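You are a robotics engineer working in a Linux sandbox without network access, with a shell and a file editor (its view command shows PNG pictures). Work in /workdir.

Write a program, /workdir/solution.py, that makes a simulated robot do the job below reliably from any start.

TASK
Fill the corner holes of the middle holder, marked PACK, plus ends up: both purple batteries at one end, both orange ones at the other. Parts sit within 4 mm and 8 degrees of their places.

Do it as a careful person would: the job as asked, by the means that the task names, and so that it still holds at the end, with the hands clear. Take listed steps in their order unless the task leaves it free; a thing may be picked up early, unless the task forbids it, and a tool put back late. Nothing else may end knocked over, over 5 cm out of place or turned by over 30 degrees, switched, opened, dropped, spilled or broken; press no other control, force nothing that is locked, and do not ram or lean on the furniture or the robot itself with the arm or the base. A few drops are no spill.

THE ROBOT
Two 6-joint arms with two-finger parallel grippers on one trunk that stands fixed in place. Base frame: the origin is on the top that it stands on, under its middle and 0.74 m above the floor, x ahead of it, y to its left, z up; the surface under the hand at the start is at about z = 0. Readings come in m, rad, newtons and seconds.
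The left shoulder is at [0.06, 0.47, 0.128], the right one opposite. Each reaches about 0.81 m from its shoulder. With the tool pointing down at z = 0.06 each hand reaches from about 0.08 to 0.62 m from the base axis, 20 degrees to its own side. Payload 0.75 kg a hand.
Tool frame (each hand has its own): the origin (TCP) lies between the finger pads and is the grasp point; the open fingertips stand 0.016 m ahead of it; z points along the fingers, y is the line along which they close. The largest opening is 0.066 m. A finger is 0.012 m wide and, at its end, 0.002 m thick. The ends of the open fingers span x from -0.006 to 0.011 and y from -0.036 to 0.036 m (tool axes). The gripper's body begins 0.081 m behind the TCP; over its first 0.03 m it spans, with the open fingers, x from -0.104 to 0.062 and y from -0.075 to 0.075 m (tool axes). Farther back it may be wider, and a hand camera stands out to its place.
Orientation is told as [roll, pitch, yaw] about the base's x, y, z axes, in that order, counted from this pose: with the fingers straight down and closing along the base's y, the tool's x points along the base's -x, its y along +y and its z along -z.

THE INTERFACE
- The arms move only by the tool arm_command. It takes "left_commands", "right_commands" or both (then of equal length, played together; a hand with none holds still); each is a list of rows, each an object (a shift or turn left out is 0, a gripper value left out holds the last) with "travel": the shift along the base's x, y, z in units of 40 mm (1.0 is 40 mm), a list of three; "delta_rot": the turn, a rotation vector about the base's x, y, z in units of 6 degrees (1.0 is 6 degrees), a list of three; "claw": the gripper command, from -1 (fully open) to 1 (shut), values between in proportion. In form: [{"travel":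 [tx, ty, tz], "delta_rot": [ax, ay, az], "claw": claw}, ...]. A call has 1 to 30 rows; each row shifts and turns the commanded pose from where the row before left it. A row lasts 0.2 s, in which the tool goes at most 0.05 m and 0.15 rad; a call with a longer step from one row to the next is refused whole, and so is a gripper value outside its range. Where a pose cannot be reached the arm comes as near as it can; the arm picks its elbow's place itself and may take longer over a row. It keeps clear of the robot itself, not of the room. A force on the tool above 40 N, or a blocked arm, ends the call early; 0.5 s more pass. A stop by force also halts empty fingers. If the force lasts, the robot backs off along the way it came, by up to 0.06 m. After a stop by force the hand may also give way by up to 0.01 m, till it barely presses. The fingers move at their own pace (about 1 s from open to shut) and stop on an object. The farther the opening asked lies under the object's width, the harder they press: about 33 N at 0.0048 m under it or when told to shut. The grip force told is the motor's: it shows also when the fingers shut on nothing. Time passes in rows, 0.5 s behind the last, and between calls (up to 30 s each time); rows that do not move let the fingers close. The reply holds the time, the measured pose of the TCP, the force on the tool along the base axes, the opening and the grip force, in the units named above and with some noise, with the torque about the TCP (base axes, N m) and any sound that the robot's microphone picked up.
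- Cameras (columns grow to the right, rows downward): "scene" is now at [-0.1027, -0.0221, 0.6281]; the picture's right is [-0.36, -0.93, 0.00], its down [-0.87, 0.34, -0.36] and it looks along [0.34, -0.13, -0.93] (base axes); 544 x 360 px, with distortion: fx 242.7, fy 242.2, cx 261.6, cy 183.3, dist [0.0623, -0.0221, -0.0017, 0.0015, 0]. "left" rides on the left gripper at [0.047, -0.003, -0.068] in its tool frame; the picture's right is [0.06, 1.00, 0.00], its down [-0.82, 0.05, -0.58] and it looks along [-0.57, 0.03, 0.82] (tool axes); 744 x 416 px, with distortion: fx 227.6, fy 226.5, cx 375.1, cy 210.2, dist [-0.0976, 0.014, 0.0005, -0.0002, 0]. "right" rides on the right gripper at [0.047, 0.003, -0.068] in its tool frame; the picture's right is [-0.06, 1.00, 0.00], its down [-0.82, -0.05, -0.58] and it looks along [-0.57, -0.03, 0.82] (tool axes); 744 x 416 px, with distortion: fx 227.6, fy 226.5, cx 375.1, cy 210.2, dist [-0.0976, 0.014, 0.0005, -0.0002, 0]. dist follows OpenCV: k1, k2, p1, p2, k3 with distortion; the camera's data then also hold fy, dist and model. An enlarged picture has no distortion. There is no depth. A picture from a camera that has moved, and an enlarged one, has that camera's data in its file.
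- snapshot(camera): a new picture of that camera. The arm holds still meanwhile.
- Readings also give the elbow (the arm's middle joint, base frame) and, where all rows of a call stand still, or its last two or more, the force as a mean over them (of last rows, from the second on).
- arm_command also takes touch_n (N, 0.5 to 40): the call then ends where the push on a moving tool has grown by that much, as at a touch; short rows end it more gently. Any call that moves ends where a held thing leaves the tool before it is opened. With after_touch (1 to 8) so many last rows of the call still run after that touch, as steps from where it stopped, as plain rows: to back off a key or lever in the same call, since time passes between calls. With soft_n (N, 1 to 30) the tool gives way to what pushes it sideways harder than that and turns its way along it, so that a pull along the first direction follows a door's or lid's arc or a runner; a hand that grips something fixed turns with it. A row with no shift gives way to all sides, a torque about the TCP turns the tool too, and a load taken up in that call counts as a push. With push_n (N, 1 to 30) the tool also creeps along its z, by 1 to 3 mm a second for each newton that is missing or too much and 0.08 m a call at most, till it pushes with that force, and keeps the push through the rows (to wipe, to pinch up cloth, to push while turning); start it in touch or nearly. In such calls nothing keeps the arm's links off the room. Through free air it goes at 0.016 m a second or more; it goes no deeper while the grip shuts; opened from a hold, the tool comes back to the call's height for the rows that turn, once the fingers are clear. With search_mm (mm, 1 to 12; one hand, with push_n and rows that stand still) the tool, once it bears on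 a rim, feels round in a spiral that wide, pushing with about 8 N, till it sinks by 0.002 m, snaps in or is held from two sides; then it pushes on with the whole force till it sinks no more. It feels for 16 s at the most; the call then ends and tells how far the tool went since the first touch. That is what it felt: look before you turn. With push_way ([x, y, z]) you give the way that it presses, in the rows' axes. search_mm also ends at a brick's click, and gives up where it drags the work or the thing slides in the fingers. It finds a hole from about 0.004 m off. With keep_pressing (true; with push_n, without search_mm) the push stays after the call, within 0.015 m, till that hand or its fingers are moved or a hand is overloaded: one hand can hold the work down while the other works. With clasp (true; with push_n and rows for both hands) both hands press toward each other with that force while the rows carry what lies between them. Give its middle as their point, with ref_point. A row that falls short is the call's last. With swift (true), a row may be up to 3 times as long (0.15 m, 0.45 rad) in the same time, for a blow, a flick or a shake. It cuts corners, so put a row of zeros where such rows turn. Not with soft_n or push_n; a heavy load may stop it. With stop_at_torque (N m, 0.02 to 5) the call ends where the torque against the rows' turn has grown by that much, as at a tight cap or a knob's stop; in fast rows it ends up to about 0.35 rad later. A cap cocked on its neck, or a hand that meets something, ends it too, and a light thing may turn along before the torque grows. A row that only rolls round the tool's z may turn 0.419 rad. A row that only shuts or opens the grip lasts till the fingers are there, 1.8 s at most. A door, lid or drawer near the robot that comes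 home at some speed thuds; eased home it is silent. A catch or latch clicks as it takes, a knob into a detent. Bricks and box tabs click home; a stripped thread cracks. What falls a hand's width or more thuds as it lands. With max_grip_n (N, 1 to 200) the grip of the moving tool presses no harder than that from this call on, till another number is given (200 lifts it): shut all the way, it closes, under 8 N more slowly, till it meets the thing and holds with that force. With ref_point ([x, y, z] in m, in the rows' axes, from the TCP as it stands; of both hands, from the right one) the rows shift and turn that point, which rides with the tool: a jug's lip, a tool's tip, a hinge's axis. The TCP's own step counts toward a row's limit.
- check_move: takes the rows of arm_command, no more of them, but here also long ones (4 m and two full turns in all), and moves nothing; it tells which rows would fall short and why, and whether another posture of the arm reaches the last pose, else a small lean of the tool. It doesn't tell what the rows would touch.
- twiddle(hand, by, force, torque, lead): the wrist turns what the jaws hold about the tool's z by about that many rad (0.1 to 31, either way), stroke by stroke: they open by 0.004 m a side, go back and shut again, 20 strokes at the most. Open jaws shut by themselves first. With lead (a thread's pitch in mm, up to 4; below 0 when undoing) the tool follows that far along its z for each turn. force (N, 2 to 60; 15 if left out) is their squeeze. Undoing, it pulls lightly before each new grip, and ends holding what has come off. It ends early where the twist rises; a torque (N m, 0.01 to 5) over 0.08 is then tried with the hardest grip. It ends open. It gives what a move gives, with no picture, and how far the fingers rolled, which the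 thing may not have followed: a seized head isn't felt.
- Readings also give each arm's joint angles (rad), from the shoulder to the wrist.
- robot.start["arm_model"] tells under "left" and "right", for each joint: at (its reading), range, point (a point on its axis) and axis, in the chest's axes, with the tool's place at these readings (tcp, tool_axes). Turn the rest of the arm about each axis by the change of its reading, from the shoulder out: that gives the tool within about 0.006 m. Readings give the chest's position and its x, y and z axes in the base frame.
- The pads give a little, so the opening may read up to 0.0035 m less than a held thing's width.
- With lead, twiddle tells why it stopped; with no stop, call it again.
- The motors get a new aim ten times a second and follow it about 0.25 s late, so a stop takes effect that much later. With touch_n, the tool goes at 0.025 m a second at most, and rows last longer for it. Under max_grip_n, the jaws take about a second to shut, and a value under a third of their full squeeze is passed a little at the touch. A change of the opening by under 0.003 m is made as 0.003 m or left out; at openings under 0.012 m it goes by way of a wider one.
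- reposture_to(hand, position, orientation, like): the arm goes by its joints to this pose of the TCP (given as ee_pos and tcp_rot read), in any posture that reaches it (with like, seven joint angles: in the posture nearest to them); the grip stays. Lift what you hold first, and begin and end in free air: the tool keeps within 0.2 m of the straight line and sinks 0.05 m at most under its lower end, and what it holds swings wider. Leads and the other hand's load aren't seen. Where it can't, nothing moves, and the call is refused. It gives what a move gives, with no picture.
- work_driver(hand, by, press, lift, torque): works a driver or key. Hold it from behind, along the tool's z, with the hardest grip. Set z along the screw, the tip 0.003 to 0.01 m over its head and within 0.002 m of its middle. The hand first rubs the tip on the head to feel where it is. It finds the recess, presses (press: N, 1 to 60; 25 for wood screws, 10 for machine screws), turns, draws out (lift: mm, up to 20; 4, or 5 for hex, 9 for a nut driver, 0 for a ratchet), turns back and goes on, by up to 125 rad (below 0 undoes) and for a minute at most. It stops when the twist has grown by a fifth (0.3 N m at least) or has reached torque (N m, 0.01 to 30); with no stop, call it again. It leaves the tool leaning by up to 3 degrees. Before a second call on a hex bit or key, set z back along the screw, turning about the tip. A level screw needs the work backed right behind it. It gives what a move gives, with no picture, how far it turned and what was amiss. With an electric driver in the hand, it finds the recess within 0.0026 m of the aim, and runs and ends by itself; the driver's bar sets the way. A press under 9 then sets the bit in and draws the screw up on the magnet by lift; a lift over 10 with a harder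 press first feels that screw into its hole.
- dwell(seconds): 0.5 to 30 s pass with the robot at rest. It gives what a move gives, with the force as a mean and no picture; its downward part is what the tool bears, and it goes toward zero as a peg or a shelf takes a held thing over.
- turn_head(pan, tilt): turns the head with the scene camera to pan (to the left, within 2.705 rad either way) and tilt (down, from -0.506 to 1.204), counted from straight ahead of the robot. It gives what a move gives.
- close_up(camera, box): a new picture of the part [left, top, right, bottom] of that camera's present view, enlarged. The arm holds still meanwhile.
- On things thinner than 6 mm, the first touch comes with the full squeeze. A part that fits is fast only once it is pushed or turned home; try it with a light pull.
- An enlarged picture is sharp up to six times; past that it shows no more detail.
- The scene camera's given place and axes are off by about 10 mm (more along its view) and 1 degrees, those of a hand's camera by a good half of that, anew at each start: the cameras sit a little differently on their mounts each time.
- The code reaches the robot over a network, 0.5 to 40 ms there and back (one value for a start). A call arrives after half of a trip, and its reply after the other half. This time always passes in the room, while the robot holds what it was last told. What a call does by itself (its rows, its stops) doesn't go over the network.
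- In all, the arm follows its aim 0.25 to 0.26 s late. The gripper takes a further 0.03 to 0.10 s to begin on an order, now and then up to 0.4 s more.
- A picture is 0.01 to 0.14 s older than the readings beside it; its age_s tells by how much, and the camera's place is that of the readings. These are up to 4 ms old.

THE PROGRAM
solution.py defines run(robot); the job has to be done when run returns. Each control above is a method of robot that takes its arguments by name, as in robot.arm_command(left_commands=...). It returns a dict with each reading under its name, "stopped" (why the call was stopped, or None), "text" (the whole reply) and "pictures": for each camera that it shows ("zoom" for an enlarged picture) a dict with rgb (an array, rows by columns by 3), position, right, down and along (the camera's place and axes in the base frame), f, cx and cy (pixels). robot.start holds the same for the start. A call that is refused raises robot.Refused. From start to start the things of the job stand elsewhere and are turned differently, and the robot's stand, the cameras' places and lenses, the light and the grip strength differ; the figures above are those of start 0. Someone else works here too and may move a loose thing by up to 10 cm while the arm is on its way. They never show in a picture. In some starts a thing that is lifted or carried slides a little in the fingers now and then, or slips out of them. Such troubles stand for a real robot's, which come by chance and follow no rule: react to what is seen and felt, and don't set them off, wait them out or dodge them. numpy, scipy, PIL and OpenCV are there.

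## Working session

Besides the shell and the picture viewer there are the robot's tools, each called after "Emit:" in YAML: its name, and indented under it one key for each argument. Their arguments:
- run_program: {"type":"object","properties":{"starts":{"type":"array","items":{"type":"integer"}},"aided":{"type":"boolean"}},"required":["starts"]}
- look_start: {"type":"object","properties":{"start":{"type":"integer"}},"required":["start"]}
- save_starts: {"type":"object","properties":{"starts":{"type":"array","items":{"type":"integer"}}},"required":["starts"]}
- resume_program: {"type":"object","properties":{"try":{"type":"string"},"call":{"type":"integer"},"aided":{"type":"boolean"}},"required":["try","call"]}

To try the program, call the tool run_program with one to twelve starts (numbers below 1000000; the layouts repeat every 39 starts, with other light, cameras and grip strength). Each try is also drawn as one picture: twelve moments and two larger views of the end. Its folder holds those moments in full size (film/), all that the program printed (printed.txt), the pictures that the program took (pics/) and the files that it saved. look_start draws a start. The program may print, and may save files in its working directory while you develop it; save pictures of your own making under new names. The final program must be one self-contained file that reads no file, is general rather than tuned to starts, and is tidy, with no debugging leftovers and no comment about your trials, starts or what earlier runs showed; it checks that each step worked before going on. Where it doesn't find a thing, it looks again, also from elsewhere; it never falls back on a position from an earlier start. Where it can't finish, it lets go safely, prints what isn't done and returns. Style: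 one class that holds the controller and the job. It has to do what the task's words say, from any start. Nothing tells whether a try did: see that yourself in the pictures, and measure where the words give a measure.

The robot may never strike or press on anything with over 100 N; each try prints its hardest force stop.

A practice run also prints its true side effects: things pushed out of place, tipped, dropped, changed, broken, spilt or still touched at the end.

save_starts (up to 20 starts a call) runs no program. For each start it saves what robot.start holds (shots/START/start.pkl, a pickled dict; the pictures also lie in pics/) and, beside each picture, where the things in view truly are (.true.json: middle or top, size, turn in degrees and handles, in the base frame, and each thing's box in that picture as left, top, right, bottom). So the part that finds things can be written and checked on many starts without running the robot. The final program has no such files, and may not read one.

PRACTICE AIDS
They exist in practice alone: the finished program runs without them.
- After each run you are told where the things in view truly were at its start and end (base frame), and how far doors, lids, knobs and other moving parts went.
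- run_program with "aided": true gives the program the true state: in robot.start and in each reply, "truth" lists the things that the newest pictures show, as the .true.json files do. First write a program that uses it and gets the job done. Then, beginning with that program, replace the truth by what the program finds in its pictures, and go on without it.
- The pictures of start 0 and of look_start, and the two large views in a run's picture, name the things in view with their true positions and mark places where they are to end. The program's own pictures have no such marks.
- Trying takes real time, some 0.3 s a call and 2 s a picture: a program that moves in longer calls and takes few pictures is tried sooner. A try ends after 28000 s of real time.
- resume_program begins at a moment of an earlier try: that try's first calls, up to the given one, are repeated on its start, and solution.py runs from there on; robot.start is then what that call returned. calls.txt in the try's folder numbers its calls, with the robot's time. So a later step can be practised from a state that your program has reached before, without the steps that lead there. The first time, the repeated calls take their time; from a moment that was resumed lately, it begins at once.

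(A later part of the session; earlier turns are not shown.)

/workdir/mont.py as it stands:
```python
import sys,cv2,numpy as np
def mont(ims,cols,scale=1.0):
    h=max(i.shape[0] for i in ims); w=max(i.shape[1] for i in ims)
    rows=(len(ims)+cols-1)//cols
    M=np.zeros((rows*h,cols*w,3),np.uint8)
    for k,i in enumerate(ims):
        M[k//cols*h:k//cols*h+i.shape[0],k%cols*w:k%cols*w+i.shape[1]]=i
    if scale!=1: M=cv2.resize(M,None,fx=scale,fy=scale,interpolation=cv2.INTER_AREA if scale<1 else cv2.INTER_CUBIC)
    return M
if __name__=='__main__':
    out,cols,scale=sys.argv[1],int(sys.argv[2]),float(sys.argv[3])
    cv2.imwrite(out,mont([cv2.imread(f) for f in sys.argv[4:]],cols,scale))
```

Emit:
run_program:
  starts: [32440,32480,32520,32560,32600,32640,32680,32720]

```text
start 32440: the program ran to its end; ended at 208 s after 235 calls; force stops 0; side effects: none; picture: runs/047_start32440/film.png
truly, at the start (base frame, m): purple battery middle [0.111, -0.068, 0.056], turned -70.0 degrees; purple battery middle [0.006, -0.31, 0.025], turned -175.0 degrees; orange battery middle [0.19, 0.349, 0.025], turned -167.0 degrees; orange battery middle [0.186, 0.266, 0.025], turned 76.0 degrees; small stock bin middle [0.5, 0.37, 0.035], turned -88.0 degrees; small stock bin middle [0.5, 0.23, 0.035], turned -93.0 degrees; pack holder middle [0.11, -0.05, 0.015], turned -90.0 degrees; lithium rack middle [0.11, 0.21, 0.015], turned -90.0 degrees; alkaline rack middle [0.11, -0.31, 0.015], turned -90.0 degrees
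truly, at the end (base frame, m): purple battery middle [0.122, -0.08, 0.028], turned -67.0 degrees; purple battery middle [0.091, -0.08, 0.028], turned -174.0 degrees; orange battery middle [0.121, -0.02, 0.028], turned -167.0 degrees; orange battery middle [0.091, -0.02, 0.028], turned 78.0 degrees; small stock bin middle [0.5, 0.37, 0.035], turned -88.0 degrees; alkaline rack middle [0.11, -0.31, 0.015], turned -90.0 degrees; small stock bin middle [0.5, 0.23, 0.035], turned -93.0 degrees; lithium rack middle [0.11, 0.21, 0.015], turned -90.0 degrees
Done: all four corner holes of PACK hold their batteries, plus ends up.

start 32480: the program ran to its end; ended at 200 s after 235 calls; force stops 0; side effects: none; picture: runs/047_start32480/film.png
truly, at the start (base frame, m): purple battery middle [0.111, 0.032, 0.056], turned -70.0 degrees; purple battery middle [0.152, -0.114, 0.025], turned 88.0 degrees; orange battery middle [0.185, 0.27, 0.025], turned -63.0 degrees; orange battery middle [0.062, 0.17, 0.025], turned 112.0 degrees; small stock bin middle [0.5, 0.47, 0.035], turned -88.0 degrees; small stock bin middle [0.5, 0.33, 0.035], turned -93.0 degrees; lithium rack middle [0.11, 0.31, 0.015], turned -90.0 degrees; alkaline rack middle [0.11, -0.21, 0.015], turned -90.0 degrees
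truly, at the end (base frame, m): purple battery middle [0.118, 0.02, 0.028], turned -65.0 degrees; purple battery middle [0.088, 0.02, 0.028], turned 87.0 degrees; orange battery middle [0.117, 0.081, 0.028], turned -62.0 degrees; orange battery middle [0.086, 0.08, 0.028], turned 113.0 degrees; small stock bin middle [0.5, 0.47, 0.035], turned -88.0 degrees; small stock bin middle [0.5, 0.33, 0.035], turned -93.0 degrees; lithium rack middle [0.11, 0.31, 0.015], turned -90.0 degrees; alkaline rack middle [0.11, -0.21, 0.015], turned -90.0 degrees
Done: all four corner holes of PACK hold their batteries, plus ends up.

start 32520: the program ran to its end; ended at 208 s after 235 calls; force stops 0; side effects: none; picture: runs/047_start32520/film.png
truly, at the start (base frame, m): purple battery middle [0.111, 0.032, 0.056], turned -70.0 degrees; purple battery middle [0.04, -0.153, 0.025], turned -177.0 degrees; orange battery middle [0.242, 0.133, 0.025], turned 30.0 degrees; orange battery middle [0.173, 0.004, 0.025], turned -94.0 degrees; alkaline rack middle [0.11, -0.21, 0.015], turned -90.0 degrees; pack holder middle [0.11, 0.05, 0.015], turned -90.0 degrees; small stock bin middle [0.5, 0.33, 0.035], turned -93.0 degrees; lithium rack middle [0.11, 0.31, 0.015], turned -90.0 degrees; small stock bin middle [0.5, 0.47, 0.035], turned -88.0 degrees
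truly, at the end (base frame, m): purple battery middle [0.121, 0.022, 0.028], turned -62.0 degrees; purple battery middle [0.091, 0.022, 0.028], turned 176.0 degrees; orange battery middle [0.119, 0.082, 0.028], turned 35.0 degrees; orange battery middle [0.089, 0.081, 0.028], turned -60.0 degrees; small stock bin middle [0.5, 0.47, 0.035], turned -88.0 degrees; small stock bin middle [0.5, 0.33, 0.035], turned -93.0 degrees; lithium rack middle [0.11, 0.31, 0.015], turned -90.0 degrees; alkaline rack middle [0.11, -0.21, 0.015], turned -90.0 degrees
Done: all four corner holes of PACK hold their batteries, plus ends up.

start 32560: the program ran to its end; ended at 199 s after 229 calls; force stops 0; side effects: none; picture: runs/047_start32560/film.png
truly, at the start (base frame, m): purple battery middle [0.111, 0.032, 0.056], turned -70.0 degrees; purple battery middle [0.249, -0.261, 0.025], turned -28.0 degrees; orange battery middle [0.243, 0.144, 0.025], turned 170.0 degrees; orange battery middle [0.117, 0.201, 0.025], turned 16.0 degrees; small stock bin middle [0.5, 0.33, 0.035], turned -93.0 degrees; small stock bin middle [0.5, 0.47, 0.035], turned -88.0 degrees; alkaline rack middle [0.11, -0.21, 0.015], turned -90.0 degrees; pack holder middle [0.11, 0.05, 0.015], turned -90.0 degrees; lithium rack middle [0.11, 0.31, 0.015], turned -90.0 degrees
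truly, at the end (base frame, m): purple battery middle [0.118, 0.02, 0.028], turned -67.0 degrees; purple battery middle [0.087, 0.021, 0.028], turned -25.0 degrees; orange battery middle [0.118, 0.081, 0.028], turned 169.0 degrees; orange battery middle [0.088, 0.08, 0.028], turned 15.0 degrees; small stock bin middle [0.5, 0.47, 0.035], turned -88.0 degrees; small stock bin middle [0.5, 0.33, 0.035], turned -93.0 degrees; lithium rack middle [0.11, 0.31, 0.015], turned -90.0 degrees; alkaline rack middle [0.11, -0.21, 0.015], turned -90.0 degrees
Done: all four corner holes of PACK hold their batteries, plus ends up.

start 32600: the program ran to its end; ended at 230 s after 265 calls; force stops 0; side effects: none; picture: runs/047_start32600/film.png
truly, at the start (base frame, m): purple battery middle [0.111, -0.018, 0.056], turned -70.0 degrees; purple battery middle [0.066, -0.133, 0.025], turned 12.0 degrees; orange battery middle [0.253, 0.007, 0.025], turned 111.0 degrees; orange battery middle [0.21, -0.124, 0.025], turned -162.0 degrees; pack holder middle [0.11, 0.0, 0.015], turned -90.0 degrees; alkaline rack middle [0.11, -0.26, 0.015], turned -90.0 degrees; small stock bin middle [0.5, 0.28, 0.035], turned -93.0 degrees; lithium rack middle [0.11, 0.26, 0.015], turned -90.0 degrees
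truly, at the end (base frame, m): purple battery middle [0.131, -0.036, 0.028], turned -66.0 degrees; purple battery middle [0.102, -0.037, 0.028], turned 12.0 degrees; orange battery middle [0.129, 0.024, 0.028], turned 117.0 degrees; orange battery middle [0.099, 0.022, 0.028], turned -159.0 degrees; small stock bin middle [0.5, 0.42, 0.035], turned -88.0 degrees; small stock bin middle [0.5, 0.28, 0.035], turned -93.0 degrees; alkaline rack middle [0.11, -0.26, 0.015], turned -90.0 degrees; lithium rack middle [0.11, 0.26, 0.015], turned -90.0 degrees
Done: all four corner holes of PACK hold their batteries, plus ends up.

start 32640: the program ran to its end; ended at 212 s after 235 calls; force stops 0; side effects: none; picture: runs/047_start32640/film.png
truly, at the start (base frame, m): purple battery middle [0.111, 0.032, 0.056], turned -70.0 degrees; purple battery middle [0.103, -0.12, 0.025], turned -18.0 degrees; orange battery middle [0.069, 0.174, 0.025], turned -166.0 degrees; orange battery middle [0.188, 0.152, 0.025], turned 78.0 degrees; pack holder middle [0.11, 0.05, 0.015], turned -90.0 degrees; alkaline rack middle [0.11, -0.21, 0.015], turned -90.0 degrees; small stock bin middle [0.5, 0.33, 0.035], turned -93.0 degrees; lithium rack middle [0.11, 0.31, 0.015], turned -90.0 degrees; small stock bin middle [0.5, 0.47, 0.035], turned -88.0 degrees
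truly, at the end (base frame, m): purple battery middle [0.129, 0.021, 0.028], turned -66.0 degrees; purple battery middle [0.098, 0.021, 0.028], turned -16.0 degrees; orange battery middle [0.097, 0.081, 0.028], turned -149.0 degrees; orange battery middle [0.128, 0.082, 0.028], turned 82.0 degrees; small stock bin middle [0.5, 0.47, 0.035], turned -88.0 degrees; small stock bin middle [0.5, 0.33, 0.035], turned -93.0 degrees; lithium rack middle [0.11, 0.31, 0.015], turned -90.0 degrees; alkaline rack middle [0.11, -0.21, 0.015], turned -90.0 degrees
Done: all four corner holes of PACK hold their batteries, plus ends up.

start 32680: the program ran to its end; ended at 201 s after 225 calls; force stops 0; side effects: none; picture: runs/047_start32680/film.png
truly, at the start (base frame, m): purple battery middle [0.111, -0.018, 0.056], turned -70.0 degrees; purple battery middle [0.056, -0.11, 0.025], turned -58.0 degrees; orange battery middle [0.138, 0.094, 0.025], turned -60.0 degrees; orange battery middle [0.086, 0.098, 0.025], turned 75.0 degrees; pack holder middle [0.11, 0.0, 0.015], turned -90.0 degrees; alkaline rack middle [0.11, -0.26, 0.015], turned -90.0 degrees; lithium rack middle [0.11, 0.26, 0.015], turned -90.0 degrees; small stock bin middle [0.5, 0.28, 0.035], turned -93.0 degrees; small stock bin middle [0.5, 0.42, 0.035], turned -88.0 degrees
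truly, at the end (base frame, m): purple battery middle [0.121, -0.029, 0.028], turned -65.0 degrees; purple battery middle [0.091, -0.03, 0.028], turned -59.0 degrees; orange battery middle [0.118, 0.031, 0.028], turned -62.0 degrees; orange battery middle [0.088, 0.029, 0.028], turned 74.0 degrees; small stock bin middle [0.5, 0.42, 0.035], turned -88.0 degrees; small stock bin middle [0.5, 0.28, 0.035], turned -93.0 degrees; lithium rack middle [0.11, 0.26, 0.015], turned -90.0 degrees; alkaline rack middle [0.11, -0.26, 0.015], turned -90.0 degrees
Done: all four corner holes of PACK hold their batteries, plus ends up.

start 32720: the program ran to its end; ended at 203 s after 223 calls; force stops 0; side effects: none; picture: runs/047_start32720/film.png
truly, at the start (base frame, m): purple battery middle [0.111, 0.032, 0.056], turned -70.0 degrees; purple battery middle [0.119, -0.294, 0.025], turned -93.0 degrees; orange battery middle [0.08, 0.186, 0.025], turned 45.0 degrees; orange battery middle [0.15, 0.227, 0.025], turned 78.0 degrees; pack holder middle [0.11, 0.05, 0.015], turned -90.0 degrees; small stock bin middle [0.5, 0.33, 0.035], turned -93.0 degrees; alkaline rack middle [0.11, -0.21, 0.015], turned -90.0 degrees; lithium rack middle [0.11, 0.31, 0.015], turned -90.0 degrees; small stock bin middle [0.5, 0.47, 0.035], turned -88.0 degrees
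truly, at the end (base frame, m): purple battery middle [0.132, 0.02, 0.028], turned -71.0 degrees; purple battery middle [0.102, 0.02, 0.028], turned -96.0 degrees; orange battery middle [0.1, 0.079, 0.028], turned 45.0 degrees; orange battery middle [0.13, 0.081, 0.028], turned 65.0 degrees; small stock bin middle [0.5, 0.47, 0.035], turned -88.0 degrees; small stock bin middle [0.5, 0.33, 0.035], turned -93.0 degrees; lithium rack middle [0.11, 0.31, 0.015], turned -90.0 degrees; alkaline rack middle [0.11, -0.21, 0.015], turned -90.0 degrees
Done: all four corner holes of PACK hold their batteries, plus ends up.
```

```bash
cd /workdir
files=""; for d in runs/046_start* runs/047_start*; do files="$files $(ls $d/pics/*_zoom.png | sort -V | tail -1)"; done; python3 mont.py /tmp/end.png 4 0.52 $files
cat runs/04[4-7]_start*/printed.txt | sort | uniq -c; cmp solution.py runs/047_start32720/solution.py && cmp solution.py runs/044_start27340/solution.py && echo same; grep -n "^import\|^from\|^class\|^def run\|open(" solution.py
```

```text
     40 Done: all four corner holes of PACK hold their batteries, plus ends up.
      1 Setback: the right arm was stopped: stopped in row 8 (right hand): the held thing left the tool; the commanded pose is now the measured one
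same
7:from itertools import product
8:from types import SimpleNamespace
10:import cv2
11:import numpy as np
12:from scipy.ndimage import map_coordinates
13:from scipy.spatial.transform import Rotation
751:class BatteryPacker:
1683:def run(robot):
```

View /tmp/end.png

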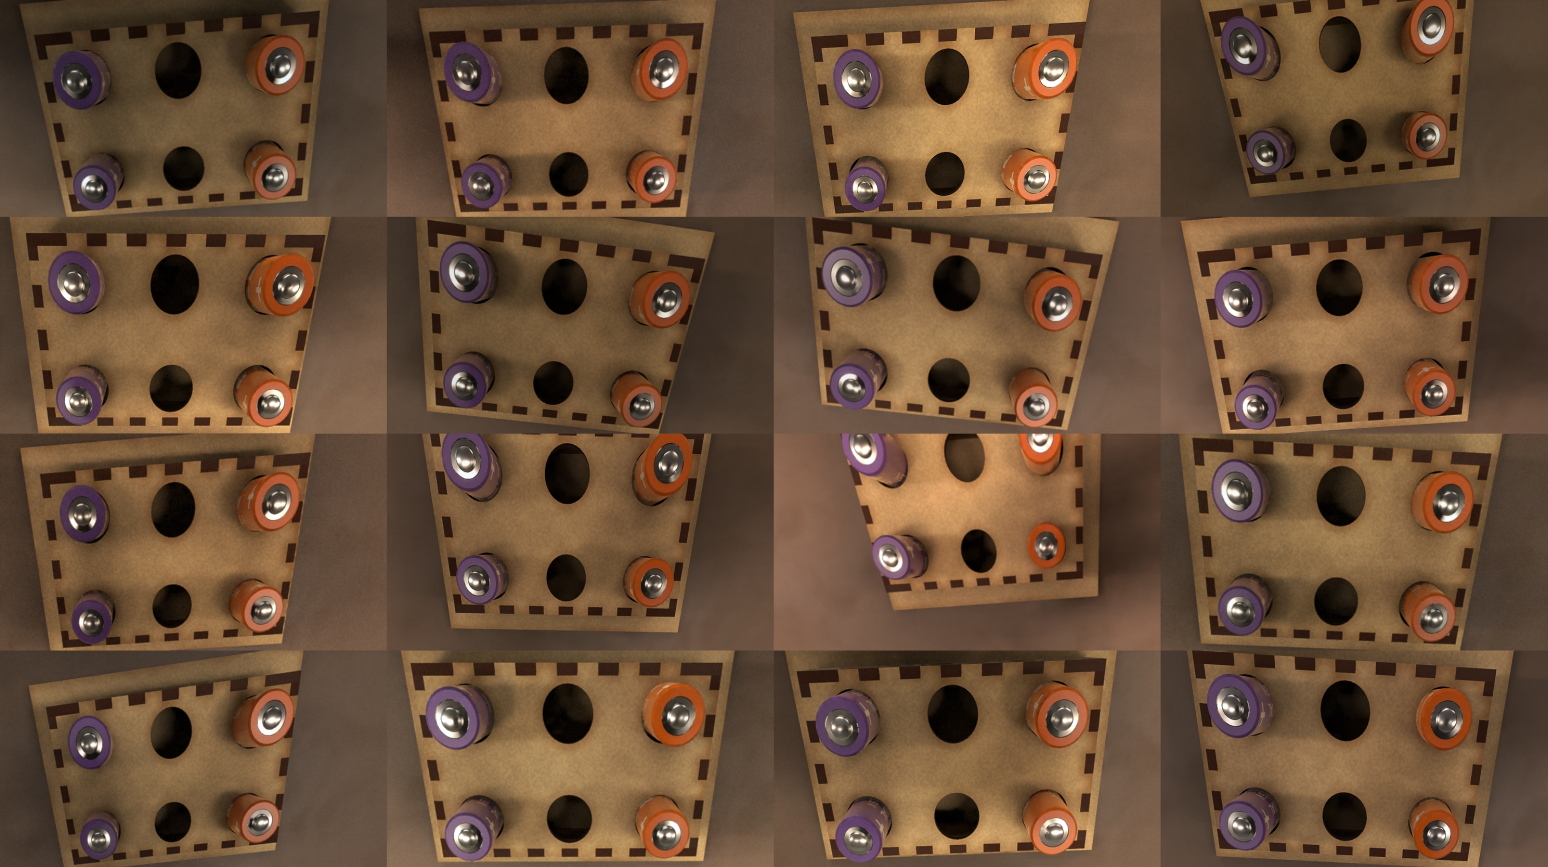

